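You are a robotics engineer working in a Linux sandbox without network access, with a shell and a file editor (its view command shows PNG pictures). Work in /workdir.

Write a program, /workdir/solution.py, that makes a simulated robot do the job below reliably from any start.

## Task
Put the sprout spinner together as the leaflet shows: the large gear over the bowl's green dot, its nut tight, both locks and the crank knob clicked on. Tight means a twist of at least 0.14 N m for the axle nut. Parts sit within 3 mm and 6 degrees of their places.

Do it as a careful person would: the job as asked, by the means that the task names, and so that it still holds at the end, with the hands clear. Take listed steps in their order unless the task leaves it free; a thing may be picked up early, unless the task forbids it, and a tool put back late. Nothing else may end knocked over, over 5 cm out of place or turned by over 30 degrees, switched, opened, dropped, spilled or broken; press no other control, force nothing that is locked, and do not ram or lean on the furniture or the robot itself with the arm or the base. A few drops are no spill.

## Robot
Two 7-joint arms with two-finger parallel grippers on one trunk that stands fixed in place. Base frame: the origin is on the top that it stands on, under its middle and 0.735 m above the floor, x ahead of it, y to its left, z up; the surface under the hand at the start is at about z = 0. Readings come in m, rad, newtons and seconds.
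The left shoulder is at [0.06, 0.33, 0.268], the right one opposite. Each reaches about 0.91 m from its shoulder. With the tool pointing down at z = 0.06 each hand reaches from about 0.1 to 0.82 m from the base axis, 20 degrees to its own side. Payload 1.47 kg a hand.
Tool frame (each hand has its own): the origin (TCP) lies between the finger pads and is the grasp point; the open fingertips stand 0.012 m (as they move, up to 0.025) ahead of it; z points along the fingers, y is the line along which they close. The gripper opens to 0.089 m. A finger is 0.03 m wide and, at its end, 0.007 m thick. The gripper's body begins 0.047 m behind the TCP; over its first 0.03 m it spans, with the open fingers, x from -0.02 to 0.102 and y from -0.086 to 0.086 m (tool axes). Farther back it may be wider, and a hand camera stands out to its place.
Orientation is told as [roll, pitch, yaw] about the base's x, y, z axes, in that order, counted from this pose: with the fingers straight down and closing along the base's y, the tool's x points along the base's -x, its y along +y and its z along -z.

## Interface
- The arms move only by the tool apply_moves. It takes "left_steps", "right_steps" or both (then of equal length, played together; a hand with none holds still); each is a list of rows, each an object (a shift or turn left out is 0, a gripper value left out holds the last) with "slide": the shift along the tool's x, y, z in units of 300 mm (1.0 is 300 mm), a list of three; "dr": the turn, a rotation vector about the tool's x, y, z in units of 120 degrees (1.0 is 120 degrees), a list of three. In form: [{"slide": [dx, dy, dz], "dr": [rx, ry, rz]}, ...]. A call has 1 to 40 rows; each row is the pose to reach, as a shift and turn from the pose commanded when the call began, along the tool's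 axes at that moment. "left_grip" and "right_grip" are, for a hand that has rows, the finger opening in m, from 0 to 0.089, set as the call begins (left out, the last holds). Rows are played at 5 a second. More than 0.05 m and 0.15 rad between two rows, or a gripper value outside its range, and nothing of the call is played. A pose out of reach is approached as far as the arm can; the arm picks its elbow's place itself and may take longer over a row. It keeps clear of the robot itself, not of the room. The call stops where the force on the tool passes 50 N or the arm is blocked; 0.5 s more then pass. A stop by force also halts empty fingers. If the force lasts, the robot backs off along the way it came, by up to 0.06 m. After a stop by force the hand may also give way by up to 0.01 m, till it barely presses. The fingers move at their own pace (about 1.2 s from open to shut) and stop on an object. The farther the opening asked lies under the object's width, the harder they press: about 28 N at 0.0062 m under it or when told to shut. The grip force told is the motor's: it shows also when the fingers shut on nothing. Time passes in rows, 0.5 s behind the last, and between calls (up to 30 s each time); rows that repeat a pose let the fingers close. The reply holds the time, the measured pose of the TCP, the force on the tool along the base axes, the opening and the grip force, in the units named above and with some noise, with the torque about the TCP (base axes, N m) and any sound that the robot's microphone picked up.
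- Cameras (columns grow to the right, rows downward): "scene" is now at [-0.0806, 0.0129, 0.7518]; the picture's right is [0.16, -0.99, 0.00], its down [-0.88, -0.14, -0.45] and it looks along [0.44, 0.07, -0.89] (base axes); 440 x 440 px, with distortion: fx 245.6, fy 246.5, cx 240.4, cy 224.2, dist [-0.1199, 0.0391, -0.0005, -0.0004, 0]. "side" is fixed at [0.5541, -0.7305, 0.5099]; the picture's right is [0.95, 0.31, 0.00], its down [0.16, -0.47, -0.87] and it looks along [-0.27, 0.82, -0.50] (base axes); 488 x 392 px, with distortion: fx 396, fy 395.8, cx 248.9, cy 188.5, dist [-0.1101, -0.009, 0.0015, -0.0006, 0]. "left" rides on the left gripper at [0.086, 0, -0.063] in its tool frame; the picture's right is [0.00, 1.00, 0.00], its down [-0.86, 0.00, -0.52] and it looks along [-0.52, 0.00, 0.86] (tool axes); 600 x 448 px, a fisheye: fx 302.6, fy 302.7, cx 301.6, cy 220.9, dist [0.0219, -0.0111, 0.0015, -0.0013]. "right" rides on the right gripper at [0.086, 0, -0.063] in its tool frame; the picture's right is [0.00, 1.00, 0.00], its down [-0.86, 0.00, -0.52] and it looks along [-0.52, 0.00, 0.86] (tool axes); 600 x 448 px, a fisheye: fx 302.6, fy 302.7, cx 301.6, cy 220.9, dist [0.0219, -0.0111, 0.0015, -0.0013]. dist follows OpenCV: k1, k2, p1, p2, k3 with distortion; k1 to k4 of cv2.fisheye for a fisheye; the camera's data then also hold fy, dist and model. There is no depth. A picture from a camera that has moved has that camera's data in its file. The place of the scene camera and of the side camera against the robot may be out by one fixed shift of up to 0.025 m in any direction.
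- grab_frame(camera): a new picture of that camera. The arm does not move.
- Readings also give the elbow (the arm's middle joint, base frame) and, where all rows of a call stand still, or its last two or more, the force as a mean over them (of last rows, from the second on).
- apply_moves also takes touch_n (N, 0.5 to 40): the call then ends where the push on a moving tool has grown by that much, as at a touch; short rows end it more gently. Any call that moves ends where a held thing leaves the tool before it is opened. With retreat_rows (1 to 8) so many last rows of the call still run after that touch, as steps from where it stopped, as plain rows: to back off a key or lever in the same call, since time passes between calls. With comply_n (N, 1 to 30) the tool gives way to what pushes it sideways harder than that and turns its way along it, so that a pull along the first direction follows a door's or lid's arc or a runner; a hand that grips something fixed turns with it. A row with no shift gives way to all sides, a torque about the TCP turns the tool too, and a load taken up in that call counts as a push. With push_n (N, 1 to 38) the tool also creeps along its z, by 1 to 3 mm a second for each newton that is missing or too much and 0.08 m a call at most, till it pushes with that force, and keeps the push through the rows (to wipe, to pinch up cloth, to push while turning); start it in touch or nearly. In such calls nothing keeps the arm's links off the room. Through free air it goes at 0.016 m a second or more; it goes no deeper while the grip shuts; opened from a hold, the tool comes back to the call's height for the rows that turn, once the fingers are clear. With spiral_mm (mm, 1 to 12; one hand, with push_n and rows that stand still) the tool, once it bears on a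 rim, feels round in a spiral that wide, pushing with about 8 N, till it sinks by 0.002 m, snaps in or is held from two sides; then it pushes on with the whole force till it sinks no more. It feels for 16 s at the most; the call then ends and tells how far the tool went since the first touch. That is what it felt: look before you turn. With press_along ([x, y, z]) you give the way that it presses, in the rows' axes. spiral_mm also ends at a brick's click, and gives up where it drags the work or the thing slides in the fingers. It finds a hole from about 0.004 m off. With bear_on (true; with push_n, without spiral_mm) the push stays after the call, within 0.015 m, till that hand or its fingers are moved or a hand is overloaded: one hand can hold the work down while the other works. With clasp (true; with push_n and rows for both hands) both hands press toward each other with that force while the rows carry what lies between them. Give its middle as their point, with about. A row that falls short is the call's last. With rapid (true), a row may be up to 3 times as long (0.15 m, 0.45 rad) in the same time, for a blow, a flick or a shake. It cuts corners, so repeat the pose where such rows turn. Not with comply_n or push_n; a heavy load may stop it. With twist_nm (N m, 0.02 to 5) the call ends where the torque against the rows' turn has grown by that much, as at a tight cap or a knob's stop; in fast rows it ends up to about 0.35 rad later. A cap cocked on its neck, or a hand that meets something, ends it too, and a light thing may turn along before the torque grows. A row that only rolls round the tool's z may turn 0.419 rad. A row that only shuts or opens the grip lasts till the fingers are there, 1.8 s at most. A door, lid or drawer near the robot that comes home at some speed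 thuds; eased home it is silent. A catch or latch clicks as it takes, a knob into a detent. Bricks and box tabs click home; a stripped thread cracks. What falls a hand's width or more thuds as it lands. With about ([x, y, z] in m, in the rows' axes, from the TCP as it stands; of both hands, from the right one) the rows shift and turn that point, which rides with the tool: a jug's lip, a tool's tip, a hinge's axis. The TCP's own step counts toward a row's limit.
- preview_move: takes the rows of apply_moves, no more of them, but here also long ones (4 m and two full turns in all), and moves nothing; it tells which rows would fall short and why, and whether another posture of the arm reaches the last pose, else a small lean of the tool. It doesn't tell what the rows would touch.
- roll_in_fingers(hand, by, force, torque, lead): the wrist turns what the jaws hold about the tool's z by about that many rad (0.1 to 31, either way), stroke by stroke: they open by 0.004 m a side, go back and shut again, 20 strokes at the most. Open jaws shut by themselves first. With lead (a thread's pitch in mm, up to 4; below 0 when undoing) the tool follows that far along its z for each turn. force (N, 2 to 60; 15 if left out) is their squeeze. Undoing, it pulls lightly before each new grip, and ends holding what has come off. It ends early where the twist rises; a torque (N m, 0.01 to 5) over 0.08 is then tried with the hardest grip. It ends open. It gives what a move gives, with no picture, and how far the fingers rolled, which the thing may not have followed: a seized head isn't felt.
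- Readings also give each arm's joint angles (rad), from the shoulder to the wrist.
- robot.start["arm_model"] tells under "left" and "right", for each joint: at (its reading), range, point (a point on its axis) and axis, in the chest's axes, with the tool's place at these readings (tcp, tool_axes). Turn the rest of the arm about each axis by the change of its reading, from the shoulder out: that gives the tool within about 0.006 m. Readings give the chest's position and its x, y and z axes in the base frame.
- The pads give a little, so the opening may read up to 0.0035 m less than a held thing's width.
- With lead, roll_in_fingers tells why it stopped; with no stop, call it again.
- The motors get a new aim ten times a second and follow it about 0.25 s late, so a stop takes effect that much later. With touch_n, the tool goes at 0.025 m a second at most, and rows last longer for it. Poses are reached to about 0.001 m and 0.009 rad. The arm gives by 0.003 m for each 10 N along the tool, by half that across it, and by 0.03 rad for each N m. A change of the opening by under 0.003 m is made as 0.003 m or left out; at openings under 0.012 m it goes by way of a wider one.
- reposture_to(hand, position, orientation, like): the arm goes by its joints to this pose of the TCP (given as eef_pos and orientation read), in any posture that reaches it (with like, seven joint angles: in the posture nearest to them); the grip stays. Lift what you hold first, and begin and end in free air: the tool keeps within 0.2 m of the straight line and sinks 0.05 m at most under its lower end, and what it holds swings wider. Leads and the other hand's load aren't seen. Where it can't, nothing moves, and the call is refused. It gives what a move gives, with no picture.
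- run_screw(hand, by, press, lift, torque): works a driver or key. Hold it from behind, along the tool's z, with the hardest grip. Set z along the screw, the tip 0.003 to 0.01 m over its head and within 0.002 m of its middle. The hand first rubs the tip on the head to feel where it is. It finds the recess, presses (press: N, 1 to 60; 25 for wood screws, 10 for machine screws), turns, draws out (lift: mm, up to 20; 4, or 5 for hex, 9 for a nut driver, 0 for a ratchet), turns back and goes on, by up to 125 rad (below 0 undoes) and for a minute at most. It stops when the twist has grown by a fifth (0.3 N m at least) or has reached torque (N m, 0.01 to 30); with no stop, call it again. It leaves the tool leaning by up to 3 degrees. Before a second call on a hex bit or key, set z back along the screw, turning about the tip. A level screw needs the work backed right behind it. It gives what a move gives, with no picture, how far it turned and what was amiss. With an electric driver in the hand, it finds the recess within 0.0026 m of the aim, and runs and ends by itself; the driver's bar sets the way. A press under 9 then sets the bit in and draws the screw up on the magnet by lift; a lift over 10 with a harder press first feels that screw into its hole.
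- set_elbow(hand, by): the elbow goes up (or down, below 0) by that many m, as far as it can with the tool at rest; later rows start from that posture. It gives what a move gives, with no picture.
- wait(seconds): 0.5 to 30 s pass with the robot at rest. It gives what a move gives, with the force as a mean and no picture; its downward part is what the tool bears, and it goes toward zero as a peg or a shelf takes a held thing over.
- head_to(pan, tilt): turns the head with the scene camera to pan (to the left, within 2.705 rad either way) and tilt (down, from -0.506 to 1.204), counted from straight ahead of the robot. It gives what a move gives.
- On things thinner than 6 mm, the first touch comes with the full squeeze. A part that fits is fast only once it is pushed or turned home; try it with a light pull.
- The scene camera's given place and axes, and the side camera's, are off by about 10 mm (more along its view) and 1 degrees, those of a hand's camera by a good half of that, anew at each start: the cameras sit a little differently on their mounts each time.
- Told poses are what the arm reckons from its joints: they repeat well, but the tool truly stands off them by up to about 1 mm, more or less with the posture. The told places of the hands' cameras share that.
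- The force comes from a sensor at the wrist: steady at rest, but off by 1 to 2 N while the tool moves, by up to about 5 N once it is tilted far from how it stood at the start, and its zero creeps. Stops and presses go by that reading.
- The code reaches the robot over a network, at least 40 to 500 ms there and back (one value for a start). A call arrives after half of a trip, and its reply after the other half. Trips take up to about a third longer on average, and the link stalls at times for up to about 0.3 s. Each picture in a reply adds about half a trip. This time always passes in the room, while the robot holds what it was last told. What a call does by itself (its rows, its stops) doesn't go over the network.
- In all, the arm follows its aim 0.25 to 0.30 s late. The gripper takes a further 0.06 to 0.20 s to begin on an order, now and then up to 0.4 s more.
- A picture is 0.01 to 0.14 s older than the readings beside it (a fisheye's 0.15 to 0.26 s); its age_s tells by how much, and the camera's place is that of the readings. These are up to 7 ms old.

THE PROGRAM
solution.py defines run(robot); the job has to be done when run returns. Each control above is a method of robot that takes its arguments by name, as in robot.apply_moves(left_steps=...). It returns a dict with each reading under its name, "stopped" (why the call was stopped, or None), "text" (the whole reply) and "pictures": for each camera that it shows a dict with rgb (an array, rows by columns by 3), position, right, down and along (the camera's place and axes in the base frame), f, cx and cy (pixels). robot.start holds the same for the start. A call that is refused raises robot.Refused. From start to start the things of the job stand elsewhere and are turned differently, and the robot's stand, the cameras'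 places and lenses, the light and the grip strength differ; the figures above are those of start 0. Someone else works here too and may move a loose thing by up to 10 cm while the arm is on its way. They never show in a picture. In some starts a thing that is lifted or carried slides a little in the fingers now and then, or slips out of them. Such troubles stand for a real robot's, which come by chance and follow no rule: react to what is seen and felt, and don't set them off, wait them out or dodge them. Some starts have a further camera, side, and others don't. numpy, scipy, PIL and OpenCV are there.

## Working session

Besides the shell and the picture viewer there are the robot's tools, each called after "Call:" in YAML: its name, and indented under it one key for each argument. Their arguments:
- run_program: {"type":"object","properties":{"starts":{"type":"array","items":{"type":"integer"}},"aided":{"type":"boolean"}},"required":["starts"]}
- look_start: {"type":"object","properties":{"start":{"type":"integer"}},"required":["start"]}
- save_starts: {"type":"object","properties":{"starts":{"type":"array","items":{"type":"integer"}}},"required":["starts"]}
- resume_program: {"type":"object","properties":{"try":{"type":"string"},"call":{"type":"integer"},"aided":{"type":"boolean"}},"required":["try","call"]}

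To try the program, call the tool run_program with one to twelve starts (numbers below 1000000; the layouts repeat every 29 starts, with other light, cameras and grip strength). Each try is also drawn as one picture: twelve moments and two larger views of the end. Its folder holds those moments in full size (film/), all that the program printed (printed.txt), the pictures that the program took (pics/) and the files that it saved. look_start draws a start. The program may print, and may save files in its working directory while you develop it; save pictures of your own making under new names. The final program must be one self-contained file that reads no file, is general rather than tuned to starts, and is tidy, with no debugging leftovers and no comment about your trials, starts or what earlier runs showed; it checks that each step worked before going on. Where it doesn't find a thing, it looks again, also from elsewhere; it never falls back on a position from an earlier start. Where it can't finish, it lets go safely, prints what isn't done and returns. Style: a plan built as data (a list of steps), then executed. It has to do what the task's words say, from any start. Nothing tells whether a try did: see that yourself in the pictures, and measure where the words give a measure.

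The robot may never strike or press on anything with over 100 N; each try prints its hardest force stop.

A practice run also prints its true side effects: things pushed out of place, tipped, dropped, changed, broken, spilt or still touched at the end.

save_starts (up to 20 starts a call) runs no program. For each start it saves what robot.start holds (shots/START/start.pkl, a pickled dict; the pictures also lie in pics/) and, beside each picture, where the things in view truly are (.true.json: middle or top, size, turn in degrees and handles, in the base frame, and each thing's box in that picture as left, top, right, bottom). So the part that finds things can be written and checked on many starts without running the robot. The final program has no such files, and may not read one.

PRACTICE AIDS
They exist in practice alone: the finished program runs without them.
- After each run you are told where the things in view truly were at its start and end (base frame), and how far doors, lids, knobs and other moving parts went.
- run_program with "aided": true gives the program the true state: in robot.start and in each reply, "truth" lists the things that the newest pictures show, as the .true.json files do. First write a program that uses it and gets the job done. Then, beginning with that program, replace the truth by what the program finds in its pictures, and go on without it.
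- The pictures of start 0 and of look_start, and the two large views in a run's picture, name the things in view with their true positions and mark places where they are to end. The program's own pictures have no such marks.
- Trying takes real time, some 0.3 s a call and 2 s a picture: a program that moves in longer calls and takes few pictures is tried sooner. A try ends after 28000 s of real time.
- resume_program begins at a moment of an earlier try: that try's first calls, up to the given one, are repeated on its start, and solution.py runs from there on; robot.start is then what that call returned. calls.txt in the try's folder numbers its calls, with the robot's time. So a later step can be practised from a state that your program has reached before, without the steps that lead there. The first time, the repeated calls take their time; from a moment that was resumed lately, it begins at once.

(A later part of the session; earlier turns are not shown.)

```bash
cd /workdir/dev; ls -la . src; wc -l src/*; cat src/00_head.py src/10_geometry.py src/20_kinematics.py
```

```text
.:
total 188
drwxr-xr-x 3 agent agent 4096 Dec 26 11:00 .
drwxr-xr-x 8 agent agent 4096 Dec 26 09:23 ..
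-rw-r--r-- 1 agent agent  289 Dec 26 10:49 S.py
-rw-r--r-- 1 agent agent  328 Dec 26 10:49 build.py
-rw-r--r-- 1 agent agent 3751 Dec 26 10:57 c1.py
-rw-r--r-- 1 agent agent 1211 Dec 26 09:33 cal0.pkl
-rw-r--r-- 1 agent agent  371 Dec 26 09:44 cal0l.pkl
-rw-r--r-- 1 agent agent  698 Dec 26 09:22 e1.py
-rw-r--r-- 1 agent agent 1234 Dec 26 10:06 e10.py
-rw-r--r-- 1 agent agent  884 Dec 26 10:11 e11.py
-rw-r--r-- 1 agent agent  323 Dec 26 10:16 e12.py
-rw-r--r-- 1 agent agent  414 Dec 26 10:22 e13.py
-rw-r--r-- 1 agent agent 1424 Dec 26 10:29 e14.py
-rw-r--r-- 1 agent agent 1548 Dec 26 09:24 e2.py
-rw-r--r-- 1 agent agent 1687 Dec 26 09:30 e3.py
-rw-r--r-- 1 agent agent 2565 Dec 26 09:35 e4.py
-rw-r--r-- 1 agent agent 1927 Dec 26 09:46 e5.py
-rw-r--r-- 1 agent agent 1021 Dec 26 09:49 e6.py
-rw-r--r-- 1 agent agent 1046 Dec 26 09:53 e7.py
-rw-r--r-- 1 agent agent  822 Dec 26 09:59 e8.py
-rw-r--r-- 1 agent agent 1229 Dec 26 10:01 e9.py
-rw-r--r-- 1 agent agent  998 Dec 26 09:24 geo.py
-rw-r--r-- 1 agent agent 3699 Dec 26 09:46 kin.py
-rw-r--r-- 1 agent agent 1276 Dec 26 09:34 m2.py
-rw-r--r-- 1 agent agent 1858 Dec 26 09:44 m3.py
-rw-r--r-- 1 agent agent  482 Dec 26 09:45 m4.py
-rw-r--r-- 1 agent agent 3709 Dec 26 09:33 meas.py
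-rw-r--r-- 1 agent agent 1801 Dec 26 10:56 mock.py
-rw-r--r-- 1 agent agent  829 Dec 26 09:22 mont.py
-rwxr-xr-x 1 agent agent  319 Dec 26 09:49 pp.sh
-rw-r--r-- 1 agent agent  537 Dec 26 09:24 pv.py
-rw-r--r-- 1 agent agent 1867 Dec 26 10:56 rec.py
drwxr-xr-x 2 agent agent 4096 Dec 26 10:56 src
-rw-r--r-- 1 agent agent  938 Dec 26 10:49 t10.py
-rw-r--r-- 1 agent agent 1064 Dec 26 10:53 t11.py
-rw-r--r-- 1 agent agent  401 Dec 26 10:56 t12.py
-rw-r--r-- 1 agent agent 1737 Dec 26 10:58 t13.py
-rw-r--r-- 1 agent agent  795 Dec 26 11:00 t14.py
-rw-r--r-- 1 agent agent  652 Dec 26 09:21 t2.py
-rw-r--r-- 1 agent agent  933 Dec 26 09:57 t3.py
-rw-r--r-- 1 agent agent  267 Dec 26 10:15 t4.py
-rw-r--r-- 1 agent agent 1718 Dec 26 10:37 t5.py
-rw-r--r-- 1 agent agent 1008 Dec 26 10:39 t6.py
-rw-r--r-- 1 agent agent  790 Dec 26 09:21 truths.py
-rw-r--r-- 1 agent agent 3277 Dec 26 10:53 vz.py
-rw-r--r-- 1 agent agent 3222 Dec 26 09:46 xlib.py
-rw-r--r-- 1 agent agent 2181 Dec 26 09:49 xlib2.py

src:
total 64
drwxr-xr-x 2 agent agent  4096 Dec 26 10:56 .
drwxr-xr-x 3 agent agent  4096 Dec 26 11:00 ..
-rw-r--r-- 1 agent agent   713 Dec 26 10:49 00_head.py
-rw-r--r-- 1 agent agent  4881 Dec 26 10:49 10_geometry.py
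-rw-r--r-- 1 agent agent  6307 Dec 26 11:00 20_kinematics.py
-rw-r--r-- 1 agent agent  3223 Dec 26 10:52 30_parts.py
-rw-r--r-- 1 agent agent  6192 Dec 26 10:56 40_views.py
-rw-r--r-- 1 agent agent  6693 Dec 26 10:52 50_fitting.py
-rw-r--r-- 1 agent agent  2859 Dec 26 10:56 60_room.py
-rw-r--r-- 1 agent agent 11674 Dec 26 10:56 70_motion.py
   23 src/00_head.py
  158 src/10_geometry.py
  112 src/20_kinematics.py
   81 src/30_parts.py
  134 src/40_views.py
  120 src/50_fitting.py
   58 src/60_room.py
  237 src/70_motion.py
  923 total
"""Puts the sprout spinner together with two arms.

PLAN, at the end of this file, lists the leaflet's steps. For each step the robot finds the part in its hand
cameras, plans a grip that suits both the part's resting place and its seat (setting it down in between where
none does), fits the part by feel and then checks it. Lengths are in metres unless a table says millimetres.
"""
import functools
import itertools
import math
from dataclasses import dataclass, field

import cv2
import numpy as np
from scipy import ndimage
from scipy.spatial.transform import Rotation

MM = 0.001
DEG = math.pi / 180
X, Y, Z = np.eye(3)


class Trouble(Exception):
    """An action did not have the effect it should have."""
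# ---------------------------------------------------------------- geometry

def length(v):
    return np.linalg.norm(v, axis=-1)


def unit(v):
    return np.asarray(v, float) / np.maximum(length(v), 1e-12)[..., None]


def dot(a, b):
    return np.sum(a * b, -1)


def wrap(angle, period=2 * math.pi):
    return (angle + period / 2) % period - period / 2


def ramp(value, zero, one):
    """Goes from 0 to 1 while the value goes from `zero` to `one`."""
    return np.clip((value - zero) / (one - zero), 0, 1)


def circle(count):
    return np.arange(count) * 2 * math.pi / count


def heading(angle):
    return np.stack([np.cos(angle), np.sin(angle), np.zeros_like(angle)], -1)


def turn(axis, angle):
    """Rotation matrices about one axis, for an angle or an array of them."""
    angle = np.asarray(angle, float)[..., None, None]
    x, y, z = unit(axis)
    k = np.array([[0, -z, y], [z, 0, -x], [-y, x, 0]])
    return np.eye(3) + np.sin(angle) * k + (1 - np.cos(angle)) * (k @ k)


def apply(R, v):
    return (R @ np.asarray(v)[..., None])[..., 0]


def angle_about(axis, a, b):
    """The turn about the axis that takes a toward b."""
    return np.arctan2(dot(axis, np.cross(a, b)), dot(a, b) - dot(a, axis) * dot(b, axis))


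def angle_between(a, b):
    return math.acos(np.clip(unit(a) @ unit(b), -1, 1))


def pose(R=np.eye(3), p=np.zeros(3)):
    """Homogeneous matrices from rotations and positions."""
    T = np.zeros(np.broadcast_shapes(np.shape(R)[:-2], np.shape(p)[:-1]) + (4, 4))
    T[..., :3, :3], T[..., :3, 3], T[..., 3, 3] = R, p, 1
    return T


def shift(v):
    return pose(p=v)


def spin(axis, angle):
    return pose(turn(axis, angle))


def twist(v):
    """The pose made of a shift v[:3] and a rotation vector v[3:]."""
    return pose(Rotation.from_rotvec(v[3:]).as_matrix(), v[:3])


def untwist(T):
    return np.r_[T[:3, 3], Rotation.from_matrix(T[:3, :3]).as_rotvec()]


def inverse(T):
    return np.linalg.inv(T)


def carry(T, points):
    """Points given in the frames T, in the frame that T is given in."""
    points = np.asarray(points, float)
    if points.ndim == 1:
        return apply(T[..., :3, :3], points) + T[..., :3, 3]
    return points @ T[..., :3, :3].swapaxes(-1, -2) + T[..., None, :3, 3]


def place_of(T):
    return T[..., :3, 3]


def axis_of(T):
    return T[..., :3, 2]


def yaw_of(T):
    return math.atan2(T[1, 0] - T[0, 1], T[0, 0] + T[1, 1])


def tilt_of(T):
    return angle_between(axis_of(T), Z)


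def levelled(T):
    return pose(turn(Z, yaw_of(T)), place_of(T))


def about(point, T):
    """The motion T, made about a point instead of the origin."""
    return shift(point) @ T @ shift(-np.asarray(point))


def line(start, end, step, swing):
    """Poses from just after `start` to `end`, at most `step` and `swing` apart."""
    way = untwist(inverse(start) @ end)
    count = max(1, math.ceil(length(way[:3]) / step), math.ceil(length(way[3:]) / swing))
    return [start @ twist(way * (i + 1) / count) for i in range(count)]


@dataclass(frozen=True)
class Solid:
    """An upright frustum, in millimetres, drawn out to a rounded box by `core` and hollow if it has a `wall`."""
    z: tuple
    r: tuple
    at: tuple = (0, 0)
    core: tuple = (0, 0)
    wall: float = 0

    def distance(self, points):
        p = points / MM
        (z0, z1), (r0, r1) = self.z, self.r
        dx, dy = abs(p[..., 0] - self.at[0]) - self.core[0], abs(p[..., 1] - self.at[1]) - self.core[1]
        side = np.hypot(np.maximum(dx, 0), np.maximum(dy, 0)) + np.minimum(np.maximum(dx, dy), 0)
        side = side - r0 - (r1 - r0) * ramp(p[..., 2], z0, z1)
        if self.wall:
            side = np.maximum(side, -self.wall - side)
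        end = np.maximum(z0 - p[..., 2], p[..., 2] - z1)
        return (np.hypot(np.maximum(side, 0), np.maximum(end, 0)) + np.minimum(np.maximum(side, end), 0)) * MM

    def rims(self):
        """Points round the lower and the upper edge, and the outward direction at each."""
        (a, b), radius = self.core, max(self.r)
        steps = math.ceil(2 + 1.5 * math.sqrt(radius))
        cores, outs = [], []
        for quarter, (start, end) in enumerate(zip([(a, -b), (a, b), (-a, b), (-a, -b)],
                                                   [(a, b), (-a, b), (-a, -b), (a, -b)])):
            straight = np.linspace(start, end, math.ceil(math.dist(start, end) / 4), endpoint=False)
            cores += [*straight, *[end] * steps]
            outs += [quarter] * len(straight) + [quarter + i / steps for i in range(steps)]
        outs = heading(np.array(outs) * math.pi / 2)
        cores = np.c_[np.add(cores, self.at), np.zeros(len(outs))]
        return np.stack([(cores + r * outs + z * Z) * MM for z, r in zip(self.z, self.r)]), outs


def rod(z0, z1, r0, r1=None, **more):
    return Solid((z0, z1), (r0, r1 or r0), **more)
# ---------------------------------------------------------------- the robot's shape and kinematics

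FINGERS_DOWN = np.diag([-1.0, 1.0, -1.0])
WIDEST = 0.0888
PAD_HALF_WIDTH = 15 * MM

# Balls that fill a finger: x, outward from the pad, back from the tip, radius (mm).
FINGER = [(x, 3.5, back + (1.5 if abs(x) > 10 else 0), 3.5) for back in (3.5, 8, 12.5) for x in (-11.5, -6, 0, 6, 11.5)]
FINGER += [(x, 6, back, 6) for back in (21, 29, 37) for x in (-9, 0, 9)]
FINGER += [(x, out, back, r) for out, back, r in ((7, 47, 8), (16, 56, 10), (26, 65, 11), (30, 75, 12)) for x in (-8, 8)]
# Balls that fill the gripper's body, its plug and its camera: x, y, z in the tool frame, radius (mm).
BODY = [(0, y, -76, 26) for y in (-30, 0, 30)] + [(0, y, z, 38) for y in (-22, 22) for z in (-110, -140)]
BODY += [(0, 0, -175, 46), (0, 0, -215, 48), (0, 0, -255, 50), (50, 0, -100, 18)]
BODY += [(-47, y, z, 15) for y in (-8, 8) for z in (-89, -108)]
BODY += [(x, y, z, 14) for x in (78, 94) for y in (-10, 10) for z in (-66, -88)]
HAND_BULK = np.array([(0, 0, -20, 65), (30, 0, -85, 90), (0, 0, -170, 60), (0, 0, -240, 60)]) * MM


def fingertip(gap):
    """How far the tips stand ahead of the TCP: the fingers swing on links as they open."""
    return math.sqrt(0.055 ** 2 - (gap / 2 - 0.009) ** 2) - 0.0297


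def finger_balls(gap):
    x, out, back, radius = np.array(FINGER).T * MM
    return np.concatenate([np.c_[x, side * (gap / 2 + out), fingertip(gap) - back, radius] for side in (-1, 1)])


def hand_balls(*gaps):
    return np.concatenate([np.array(BODY) * MM] + [finger_balls(gap) for gap in gaps])


def moved_balls(T, balls):
    centres = carry(T, balls[:, :3])
    return np.concatenate([centres, np.broadcast_to(balls[:, 3:], centres.shape[:-1] + (1,))], -1)


class Chain:
    """Kinematics of one arm. The inverse keeps the elbow upright over the line from shoulder to wrist."""

    def __init__(self, model, chest, axes):
        axes = np.array(axes)
        self.low, self.high = np.array(model['range']).T
        self.point = np.array(chest) + np.array(model['point']) @ axes
        self.axis = unit(np.array(model['axis']) @ axes)
        self.tool = pose(Rotation.from_matrix((np.array(model['tool_axes']) @ axes).T).as_matrix(),
                         np.array(chest) + np.array(model['tcp']) @ axes)
        to_zero = np.array(self.links(-np.array(model['at'])))
        self.point = apply(to_zero[:, :3, :3], self.point) + place_of(to_zero)
        self.axis, self.tool = apply(to_zero[:, :3, :3], self.axis), to_zero[6] @ self.tool
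        self.shoulder, _, upper, elbow, wrist, _, _ = self.point
        fore = wrist + dot(elbow - wrist, self.axis[4]) * self.axis[4]
        self.column = np.array([[*self.shoulder[:2], z, 0.058] for z in np.linspace(0.03, self.shoulder[2], 7)])
        self.inner = [(1, self.shoulder + t * (upper - self.shoulder) + aside * self.axis[1], 0.06)
                      for t, aside in ((0, 0), (0, 0.08), (0.3, 0.07), (0.45, 0), (0.7, 0))]
        self.outer = [(link, joint + aside * self.axis[link + 1], 0.06)
                      for link, joint in ((2, elbow), (4, wrist)) for aside in (-0.04, 0.04)]
        self.outer += [(2, self.shoulder + 0.85 * (upper - self.shoulder), 0.055)]
        self.outer += [(3, fore + t * (wrist - fore), 0.06) for t in (0.2, 0.4, 0.6, 0.8)]

    def links(self, q):
        """For postures q, each link's motion away from the zero posture."""
        motions = [about(self.point[j], spin(self.axis[j], q[..., j])) for j in range(7)]
        return list(itertools.accumulate(motions, np.matmul))

    def forward(self, q):
        return self.links(q)[6] @ self.tool

    def balls(self, q):
        """Balls that fill the upper arm, and balls that fill the arm from the elbow to the wrist."""
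        links = self.links(q)
        return [np.concatenate([moved_balls(links[j], np.r_[p, r][None]) for j, p, r in group], -2)
                for group in (self.inner, self.outer)]

    def solve(self, tools, q7):
        """The postures that bring the wrist to its place for given last joints, and by how much each is askew."""
        a, (S, _, _, E, W, _, G) = self.axis, self.point
        hand = tools @ inverse(self.tool) @ about(G, spin(a[6], -q7))
        reach, pitch_axis, roll_axis = carry(hand, W) - S, hand[..., :3, :3] @ a[5], hand[..., :3, :3] @ a[6]
        with np.errstate(invalid='ignore'):
            bend = np.arccos((dot(reach, reach) - dot(W - E, W - E) - dot(E - S, E - S)) / (2 * length(W - E) * length(E - S)))
        q4 = angle_about(a[3], W - E, E - S) % (2 * math.pi) - bend
        q1 = angle_about(a[0], W - S, reach)
        q2 = angle_about(a[1], turn(a[3], q4) @ (W - E) + E - S, apply(turn(a[0], -q1), reach))
        to_forearm = turn(a[3], -q4) @ turn(a[1], -q2) @ turn(a[0], -q1)
        pitch_axis, roll_axis = apply(to_forearm, pitch_axis), apply(to_forearm, roll_axis)
        q5 = angle_about(a[4], a[5], pitch_axis)
        q6 = angle_about(a[5], a[6], apply(turn(a[4], -q5), roll_axis))
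        return np.stack(np.broadcast_arrays(q1, q2, 0, q4, q5, q6, q7), -1), pitch_axis @ a[4]

    def strain(self, q):
        """How awkward postures are: wrist twisted, arm stretched, joints near their ends. Infinite if out of range."""
        room = np.minimum(q - self.low, self.high - q)
        strain = 0.3 * q[..., 4] ** 2 + 2 * (ramp(room, 0.35, 0) ** 2).sum(-1) + 3 * ramp(q[..., 3], 1.0, 0.4) ** 2
        return np.where((room > 0.08).all(-1) & (abs(q[..., 4]) < 2), strain, np.inf)

    def postures(self, tools):
        """The easiest posture for each tool pose; NaN where there is none."""
        q7 = np.linspace(self.low[6], self.high[6], 33)
        askew = self.solve(tools[:, None], q7)[1]
        which, at = np.nonzero(askew[:, :-1] * askew[:, 1:] < 0)
        before, after = askew[which, at], askew[which, at + 1]
        found = self.solve(tools[which], q7[at] + (q7[1] - q7[0]) * before / (before - after))[0]
        strain, best = self.strain(found), np.full((len(tools), 7), np.nan)
        for i in np.argsort(-strain):
            if np.isfinite(strain[i]):
                best[which[i]] = found[i]
        return best

    def posture(self, tool):
        q = self.postures(tool[None])[0]
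        return q if np.isfinite(q).all() else None
```

```bash
cd /workdir/dev; cat src/30_parts.py src/40_views.py src/50_fitting.py
```

```text
# ---------------------------------------------------------------- the parts

@dataclass(frozen=True)
class Ring:
    """A sharp circular edge on a part's upper face (lower face if `facing` is -1), in millimetres."""
    z: float
    r: float
    at: tuple = (0, 0)
    facing: int = 1


@dataclass(frozen=True, eq=False)
class Kind:
    """The shape of a part, upright as in the finished spinner, with the origin in the middle of its foot."""
    name: str
    colour: str
    solids: tuple
    rings: tuple = ()
    metal: tuple = ()
    toothed: bool = False

    def skin(self):
        """Points on the part's edges, as balls without a size."""
        points = np.concatenate([s.rims[0].reshape(-1, 3) for s in self.solids + self.metal])
        return np.c_[points, np.zeros(len(points))]

    def height(self):
        return max(s.z[1] for s in self.solids) * MM

    def middle(self):
        return Z * self.height / 2

    def radius(self):
        return max(max(s.r) for s in self.solids) * MM

    def extent(self):
        return length(self.skin[:, :3] - self.middle).max()

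    def distance(self, points):
        return np.min([s.distance(points) for s in self.solids + self.metal], 0)


EARS = ((92, 0), (-92, 0))
AXLE = (0, -48)
CRANK = (25, 0)

BOWL = Kind('bowl', 'white',
            (rod(0, 85.5, 64, 79, wall=5.3), *[rod(79.5, 85.5, 0.5, at=(x, 0), core=(12, 11)) for x in (-90, 90)]),
            rings=(Ring(85.5, 79), Ring(85.5, 73.7)),
            metal=tuple(rod(85.5, 103, 3.75, at=ear) for ear in EARS))
BASKET = Kind('basket', 'green', (rod(0, 60, 56, 67, wall=4), rod(0, 4, 56), rod(0, 32, 8.8)),
              rings=(Ring(60, 67),))
DISC = Kind('drive disc', 'white', (rod(6, 10, 67), rod(0, 6, 60), rod(10, 21, 7)),
            rings=(Ring(10, 67),), metal=(rod(21, 46, 4.5),))
LID = Kind('lid', 'blue',
           (rod(0, 4, 79), rod(4, 29, 1, at=(0, 33), core=(24, 5)), rod(4, 19.5, 4.8, at=AXLE),
            *[rod(0, 4, 11, at=ear) for ear in EARS], rod(0, 4, 0.5, core=(88, 8.5))),
           rings=(Ring(4, 79), *[Ring(4, 4.7, ear) for ear in EARS]), metal=(rod(19.5, 29, 2.8, at=AXLE),))
LOCK = Kind('lock', 'red', (rod(0, 20, 9),), rings=(Ring(20, 8.5), Ring(0, 9, facing=-1), Ring(0, 4.5, facing=-1)))
SMALL_GEAR = Kind('small gear', 'yellow', (rod(0, 12, 14.5), rod(12, 19, 9.3)),
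                  rings=(Ring(19, 9.3), Ring(19, 4.5), Ring(0, 5, facing=-1)), toothed=True)
LARGE_GEAR = Kind('large gear', 'orange', (rod(0, 11.5, 37.3), rod(11.5, 14.5, 11.3)),
                  rings=(Ring(14.5, 11.3), Ring(14.5, 5.2)), metal=(rod(11.5, 21, 3, at=CRANK),), toothed=True)
NUT = Kind('nut', 'white', (rod(12, 26, 12.5), rod(0, 12, 6.75)),
           rings=(Ring(26, 12), Ring(12, 12, facing=-1), Ring(0, 6.75, facing=-1), Ring(0, 3.3, facing=-1)))
KNOB = Kind('knob', 'black', (rod(0, 14, 6.75), rod(14, 30, 6.75, 9.5), rod(30, 39, 9.5), rod(39, 44, 9.5, 6.5)))


@dataclass(eq=False)
class Thing:
    kind: Kind
    pose: np.ndarray

    @property
    def middle(self):
        return carry(self.pose, self.kind.middle)
# ---------------------------------------------------------------- pictures

WOOD = np.array([0.21, -0.27])
CHROMA_BINS = np.arange(-1, 1.01, 0.02)

# How much a pixel has each colour, from its log red/green (a) and log blue/green (b) against a grey thing.
COLOURS = {
    'wood': lambda a, b: ramp(a, 0.07, 0.12) * ramp(a, 0.55, 0.42) * ramp(b, -0.08, -0.14) * ramp(b, -0.72, -0.6),
    'board': lambda a, b: ramp(b - a, 0.14, 0.22) * ramp(b - a, 0.85, 0.65) * ramp(b, -0.02, 0.04),
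    'blue': lambda a, b: ramp(b - a, 0.55, 0.95) * ramp(b, 0.15, 0.3),
    'green': lambda a, b: ramp(np.maximum(a, b), -0.1, -0.3),
    'yellow': lambda a, b: ramp(b + 0.6 * a, -0.35, -0.6) * ramp(a, -0.1, 0.05),
    'orange': lambda a, b: ramp(a, 0.38, 0.6) * ramp(b, -0.25, -0.45) * ramp(a + 0.4 * b, 0, 0.15),
    'red': lambda a, b: ramp(a, 0.35, 0.7) * ramp(b + 0.25 * a, -0.2, 0.05),
    'white': lambda a, b: ramp(a, 0.16, 0.07) * ramp(b - a, 0.24, 0.1) * ramp(a, -0.18, -0.1),
}


@dataclass(eq=False)
class Camera:
    """What has been learnt about a camera: how it sits off its told place, and its colour cast."""
    mount: np.ndarray = field(default_factory=pose)
    table_colours: np.ndarray = field(default_factory=lambda: np.zeros((len(CHROMA_BINS) - 1,) * 2))

    @property
    def cast(self):
        peak = np.unravel_index(ndimage.gaussian_filter(self.table_colours, 2).argmax(), self.table_colours.shape)
        return CHROMA_BINS[list(peak)] + 0.01 - WOOD


def sample(image, uv):
    uv = np.asarray(uv, np.float32)
    flat = uv.reshape(-1, uv.shape[-2], 2)
    values = cv2.remap(image, flat[..., 0], flat[..., 1], cv2.INTER_LINEAR)
    return values.reshape(uv.shape[:-1] + image.shape[2:])


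def disk(radius):
    return cv2.getStructuringElement(cv2.MORPH_ELLIPSE, (2 * round(radius) + 1,) * 2)


def told_frame(picture):
    axes = Rotation.from_matrix(np.array([picture[k] for k in ('right', 'down', 'along')]).T)
    return pose(axes.as_matrix(), picture['position'])


class View:
    """One picture, with the robot's own limbs masked out."""

    def __init__(self, picture, camera, robot_balls):
        self.camera, self.lens = camera, {k: v for k, v in picture.items() if k != 'rgb'}
        self.told = told_frame(picture)
        self.fisheye = picture.get('model') == 'fisheye'
        self.rgb = picture['rgb']
        self.seen = np.ones(self.rgb.shape[:2], np.float32)
        self.maps = {}
        self.mask(robot_balls)

    def mask(self, balls):
        rows, columns = np.indices(self.seen.shape)
        off_centre = np.hypot(columns - self.lens['cx'], rows - self.lens['cy']) / self.lens['f']
        if self.fisheye:
            self.seen[(off_centre > 1.07) | (rows > 0.86 * len(rows))] = 0
        local = carry(inverse(self.frame), balls[:, :3])
        ahead = local[:, 2] > np.maximum(1.5 * balls[:, 3], 0.4 * length(local))
        sizes = 1.2 * self.lens['f'] * balls[:, 3] / (length(local) if self.fisheye else local[:, 2]) + 2
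        for (u, v), size in zip(self.project(balls[ahead, :3]), sizes[ahead]):
            cv2.circle(self.seen, (round(u), round(v)), round(size), 0, -1)
        self.seen = cv2.erode(self.seen, disk(2), borderValue=0)

    @property
    def frame(self):
        return self.told @ self.camera.mount

    @property
    def eye(self):
        return place_of(self.frame)

    def project(self, points):
        local = (points - self.eye) @ self.frame[:3, :3]
        aside = np.maximum(length(local[..., :2]), 1e-9)
        angle, k = np.arctan2(aside, local[..., 2]), self.lens['dist']
        if self.fisheye:
            radius = angle * np.polyval([k[3], k[2], k[1], k[0], 1], np.minimum(angle, 1.3) ** 2)
        else:
            slope = np.tan(np.minimum(angle, 1.5))
            radius = slope * np.polyval([k[4], k[1], k[0], 1], np.minimum(slope, 1.3) ** 2)
        focal, centre = [self.lens['f'], self.lens['fy']], [self.lens['cx'], self.lens['cy']]
        return local[..., :2] * (radius / aside)[..., None] * focal + centre

    def scale(self, point):
        """Pixels per metre at a point."""
        return self.lens['f'] / length(point - self.eye)

    def sees(self, points):
        return sample(self.seen, self.project(np.atleast_2d(points))) > 0.99

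    def log_rgb(self):
        return np.log(cv2.GaussianBlur(self.rgb.astype(np.float32), (0, 0), 0.8) + 4)

    def chroma(self):
        return self.log_rgb[..., ::2] - self.log_rgb[..., 1:2]

    def tone(self):
        """The picture on a scale on which an edge is about as strong in shade as in light."""
        return np.log(cv2.GaussianBlur(self.rgb.astype(np.float32), (0, 0), 0.7) + 30)

    def learn_cast(self, table_points):
        """Counts the warm colours on the table top; the commonest is the wood's."""
        chroma = sample(self.chroma, self.project(table_points))[self.sees(table_points)]
        warm = chroma[chroma[:, 0] - chroma[:, 1] > 0.3]
        self.camera.table_colours += np.histogram2d(*warm.T, [CHROMA_BINS] * 2)[0]

    def colour(self, name, closing=0):
        """A map from 0 to 1 of a colour, with notches up to `closing` pixels in radius filled."""
        if name not in self.maps:
            light = self.log_rgb.max(-1)
            black = ramp(cv2.morphologyEx(light, cv2.MORPH_BLACKHAT, np.ones((71, 71))), 0.5, 1.1) * ramp(light, 4.3, 3.8)
            if name == 'black':
                self.maps[name] = black
            else:
                a, b = np.moveaxis(self.chroma - self.camera.cast, -1, 0)
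                self.maps[name] = (COLOURS[name](a, b) * (1 - black * (name == 'white'))).astype(np.float32)
        return cv2.morphologyEx(self.maps[name], cv2.MORPH_CLOSE, disk(closing)) if closing else self.maps[name]

    def silhouette(self, solids, T, grow=0):
        mask = np.zeros(self.seen.shape, np.uint8)
        for solid in solids:
            uv = np.clip(self.project(carry(T, solid.rims[0].reshape(-1, 3))), -2000, 2000)
            cv2.fillConvexPoly(mask, cv2.convexHull((uv * 16).astype(np.int32)), 1, shift=4)
        return cv2.dilate(mask, disk(grow)) if grow else mask
# ---------------------------------------------------------------- fitting shapes to pictures

PROFILE_STEP = 0.5
NO_EDGE = 0.3


def solid_outline(solid, eye):
    """Points on a solid's outline as seen from the eye, and the stretch of outline that each stands for."""
    rims, outs = solid.rims
    facing = dot(outs + Z * (solid.r[0] - solid.r[1]) / (solid.z[1] - solid.z[0]), eye - rims[0])
    points, stretches = [], []
    for rim, end_shows in zip(rims, (eye[2] < rims[0, 0, 2], eye[2] > rims[1, 0, 2])):
        on_outline = (facing > 0) != end_shows
        points.append(rim[on_outline])
        stretches.append((np.roll(rim, -1, 0) - np.roll(rim, 1, 0))[on_outline] / 2)
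    count = math.ceil(math.sqrt(solid.z[1] - solid.z[0]))
    for i in np.flatnonzero((facing > 0) != np.roll(facing > 0, 1)):
        low, high = rims[:, i] + (rims[:, i - 1] - rims[:, i]) * facing[i] / (facing[i] - facing[i - 1])
        points.append(low + (high - low) * (np.arange(count)[:, None] + 0.5) / count)
        stretches.append(np.tile((high - low) / count, (count, 1)))
    return np.concatenate(points), np.concatenate(stretches)


def ring_outline(ring):
    outs = heading(circle(4 * math.ceil(2 + 1.5 * math.sqrt(ring.r))))
    return (ring.r * outs + [*ring.at, ring.z]) * MM, np.cross(Z, outs) * ring.r * MM * 2 * math.pi / len(outs)


class Edges:
    """Where a part at a given pose should show edges in a view, and where the picture has them."""

    def __init__(self, kind, T, view, visible, reach):
        eye = carry(inverse(T), view.eye)
        pieces = [(*solid_outline(s, eye), s.rims[0].mean((0, 1)), True) for s in kind.solids]
        pieces += [(*ring_outline(r), np.array([*r.at, r.z]) * MM, False)
                   for r in kind.rings if r.facing * unit(eye - Z * r.z * MM)[2] > 0.2]
        points, stretches = (np.concatenate([piece[i] for piece in pieces]) for i in (0, 1))
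        centres, outer = (np.concatenate([[piece[i]] * len(piece[0]) for piece in pieces if len(piece[0])]) for i in (2, 3))
        uv, ahead, inside = view.project(carry(T, np.stack([points, points + 0.01 * stretches, centres])))
        normal = unit((ahead - uv)[:, ::-1] * [1, -1])
        normal *= np.where(dot(normal, uv - inside) < 0, -1, 1)[:, None]
        covered = sample(view.silhouette(kind.solids, T), uv + 2 * normal) > 0
        keep = ~(outer & covered) & (sample(visible, uv) > 0.99)
        self.view, self.points = view, carry(T, points[keep])
        self.uv, self.normal, self.outer = uv[keep], normal[keep], outer[keep]
        self.pixels = 100 * length(ahead - uv)[keep]
        self.expected = 100 * length(ahead - uv)[~(outer & covered)].sum()
        if keep.any():
            self.search(kind, T, reach)

    def search(self, kind, T, reach):
        along = np.arange(-reach - 3, reach + 3.01, PROFILE_STEP)
        uv = self.uv[:, None] + along[:, None] * self.normal[:, None]
        aside = self.normal[:, None, ::-1] * [1, -1]
        tone = sum(sample(self.view.tone, uv + k * aside) for k in (-1.2, 0, 1.2)) / 3
        slope = length(tone[:, 7:-5] - tone[:, 5:-7])
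        closing = 4 * MM * self.view.scale(place_of(T)) if kind.toothed else 0
        colour = sample(self.view.colour(kind.colour, closing), uv)
        step = -ndimage.gaussian_filter1d(colour, 3, axis=1, order=1)[:, 6:-6] * 8
        sharp = slope / (slope + 0.12)
        outline = 0.8 * step if kind.toothed else sharp * (0.35 + 0.9 * np.maximum(step, -0.3))
        evidence = np.where(self.outer[:, None], outline, sharp)
        along, rows = along[6:-6], np.arange(len(uv))
        best = np.clip(np.argmax(evidence * np.exp(-0.5 * (along / reach) ** 2), 1), 1, len(along) - 2)
        before, peak, after = (evidence[rows, best + k] for k in (-1, 0, 1))
        between = np.clip(0.5 * (after - before) / np.maximum(2 * peak - before - after, 1e-6), -1, 1)
        self.offset = along[best] + PROFILE_STEP * between
        self.strength = np.maximum(peak, 0)
        self.match = self.strength * np.exp(-0.5 * (self.offset / 1.2) ** 2)

    def gradient(self):
        """Pixels that each edge point moves outward for each metre that it moves along the base axes."""
        moved = self.view.project(self.points + 1e-5 * np.eye(3)[:, None])
        return dot(moved - self.uv, self.normal).T / 1e-5


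@dataclass
class Fit:
    pose: np.ndarray
    quality: float = 0.0
    score: float = -math.inf
    share_seen: float = 0.0


def fit(kind, guess, views, slack, reaches=(6, 4, 3, 2, 2), axes=np.eye(3), hiders=(), camera=None):
    """Moves a part from the guess till its edges lie on those in the views.

    `slack` is how far it may be off along and about the axes, `reaches` how many pixels are searched in each round.
    A `camera`, if given, has its mount fitted too.
    """
    pivot = pose(axes, carry(guess, kind.middle))
    prior = np.r_[slack, [4 * MM] * 3, [0.01] * 3] ** -2.0
    state, result = np.r_[np.zeros(6), untwist(camera.mount) if camera else np.zeros(6)], Fit(guess)
    visible = [functools.reduce(lambda seen, thing: seen * (1 - view.silhouette(thing.kind.solids, thing.pose, 3)),
                                hiders, view.seen) for view in views]
    for reach in reaches:
        edges = [Edges(kind, result.pose, view, mask, reach) for view, mask in zip(views, visible)]
        found = [e for e in edges if len(e.points)]
        if not found:
            return Fit(guess)
        jacobian = []
        for e in found:
            g, frame = e.gradient(), e.view.frame
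            own = np.c_[g @ axes, np.cross(e.points - carry(result.pose, kind.middle), g) @ axes]
            mount = -np.c_[g @ frame[:3, :3], np.cross(e.points - e.view.eye, g) @ frame[:3, :3]]
            jacobian.append(np.c_[own, mount * (e.view.camera is camera)])
        jacobian = np.concatenate(jacobian)
        offset, strength, pixels, match = (np.concatenate([getattr(e, name) for e in found])
                                           for name in ('offset', 'strength', 'pixels', 'match'))
        change = np.zeros(12)
        for spread in (reach, reach / 2.5, reach / 5):
            weight = strength ** 2 * pixels / 3 / (1 + ((offset - jacobian @ change) / spread) ** 2)
            change = np.linalg.solve(jacobian.T * weight @ jacobian + np.diag(prior),
                                     jacobian.T * weight @ offset - prior * state)
        state += change
        if camera:
            camera.mount = twist(state[6:])
        result = Fit(pivot @ twist(state[:6]) @ inverse(pivot) @ guess, match @ pixels / pixels.sum(),
                     (match - NO_EDGE) @ pixels, pixels.sum() / sum(e.expected for e in edges))
    return result
```

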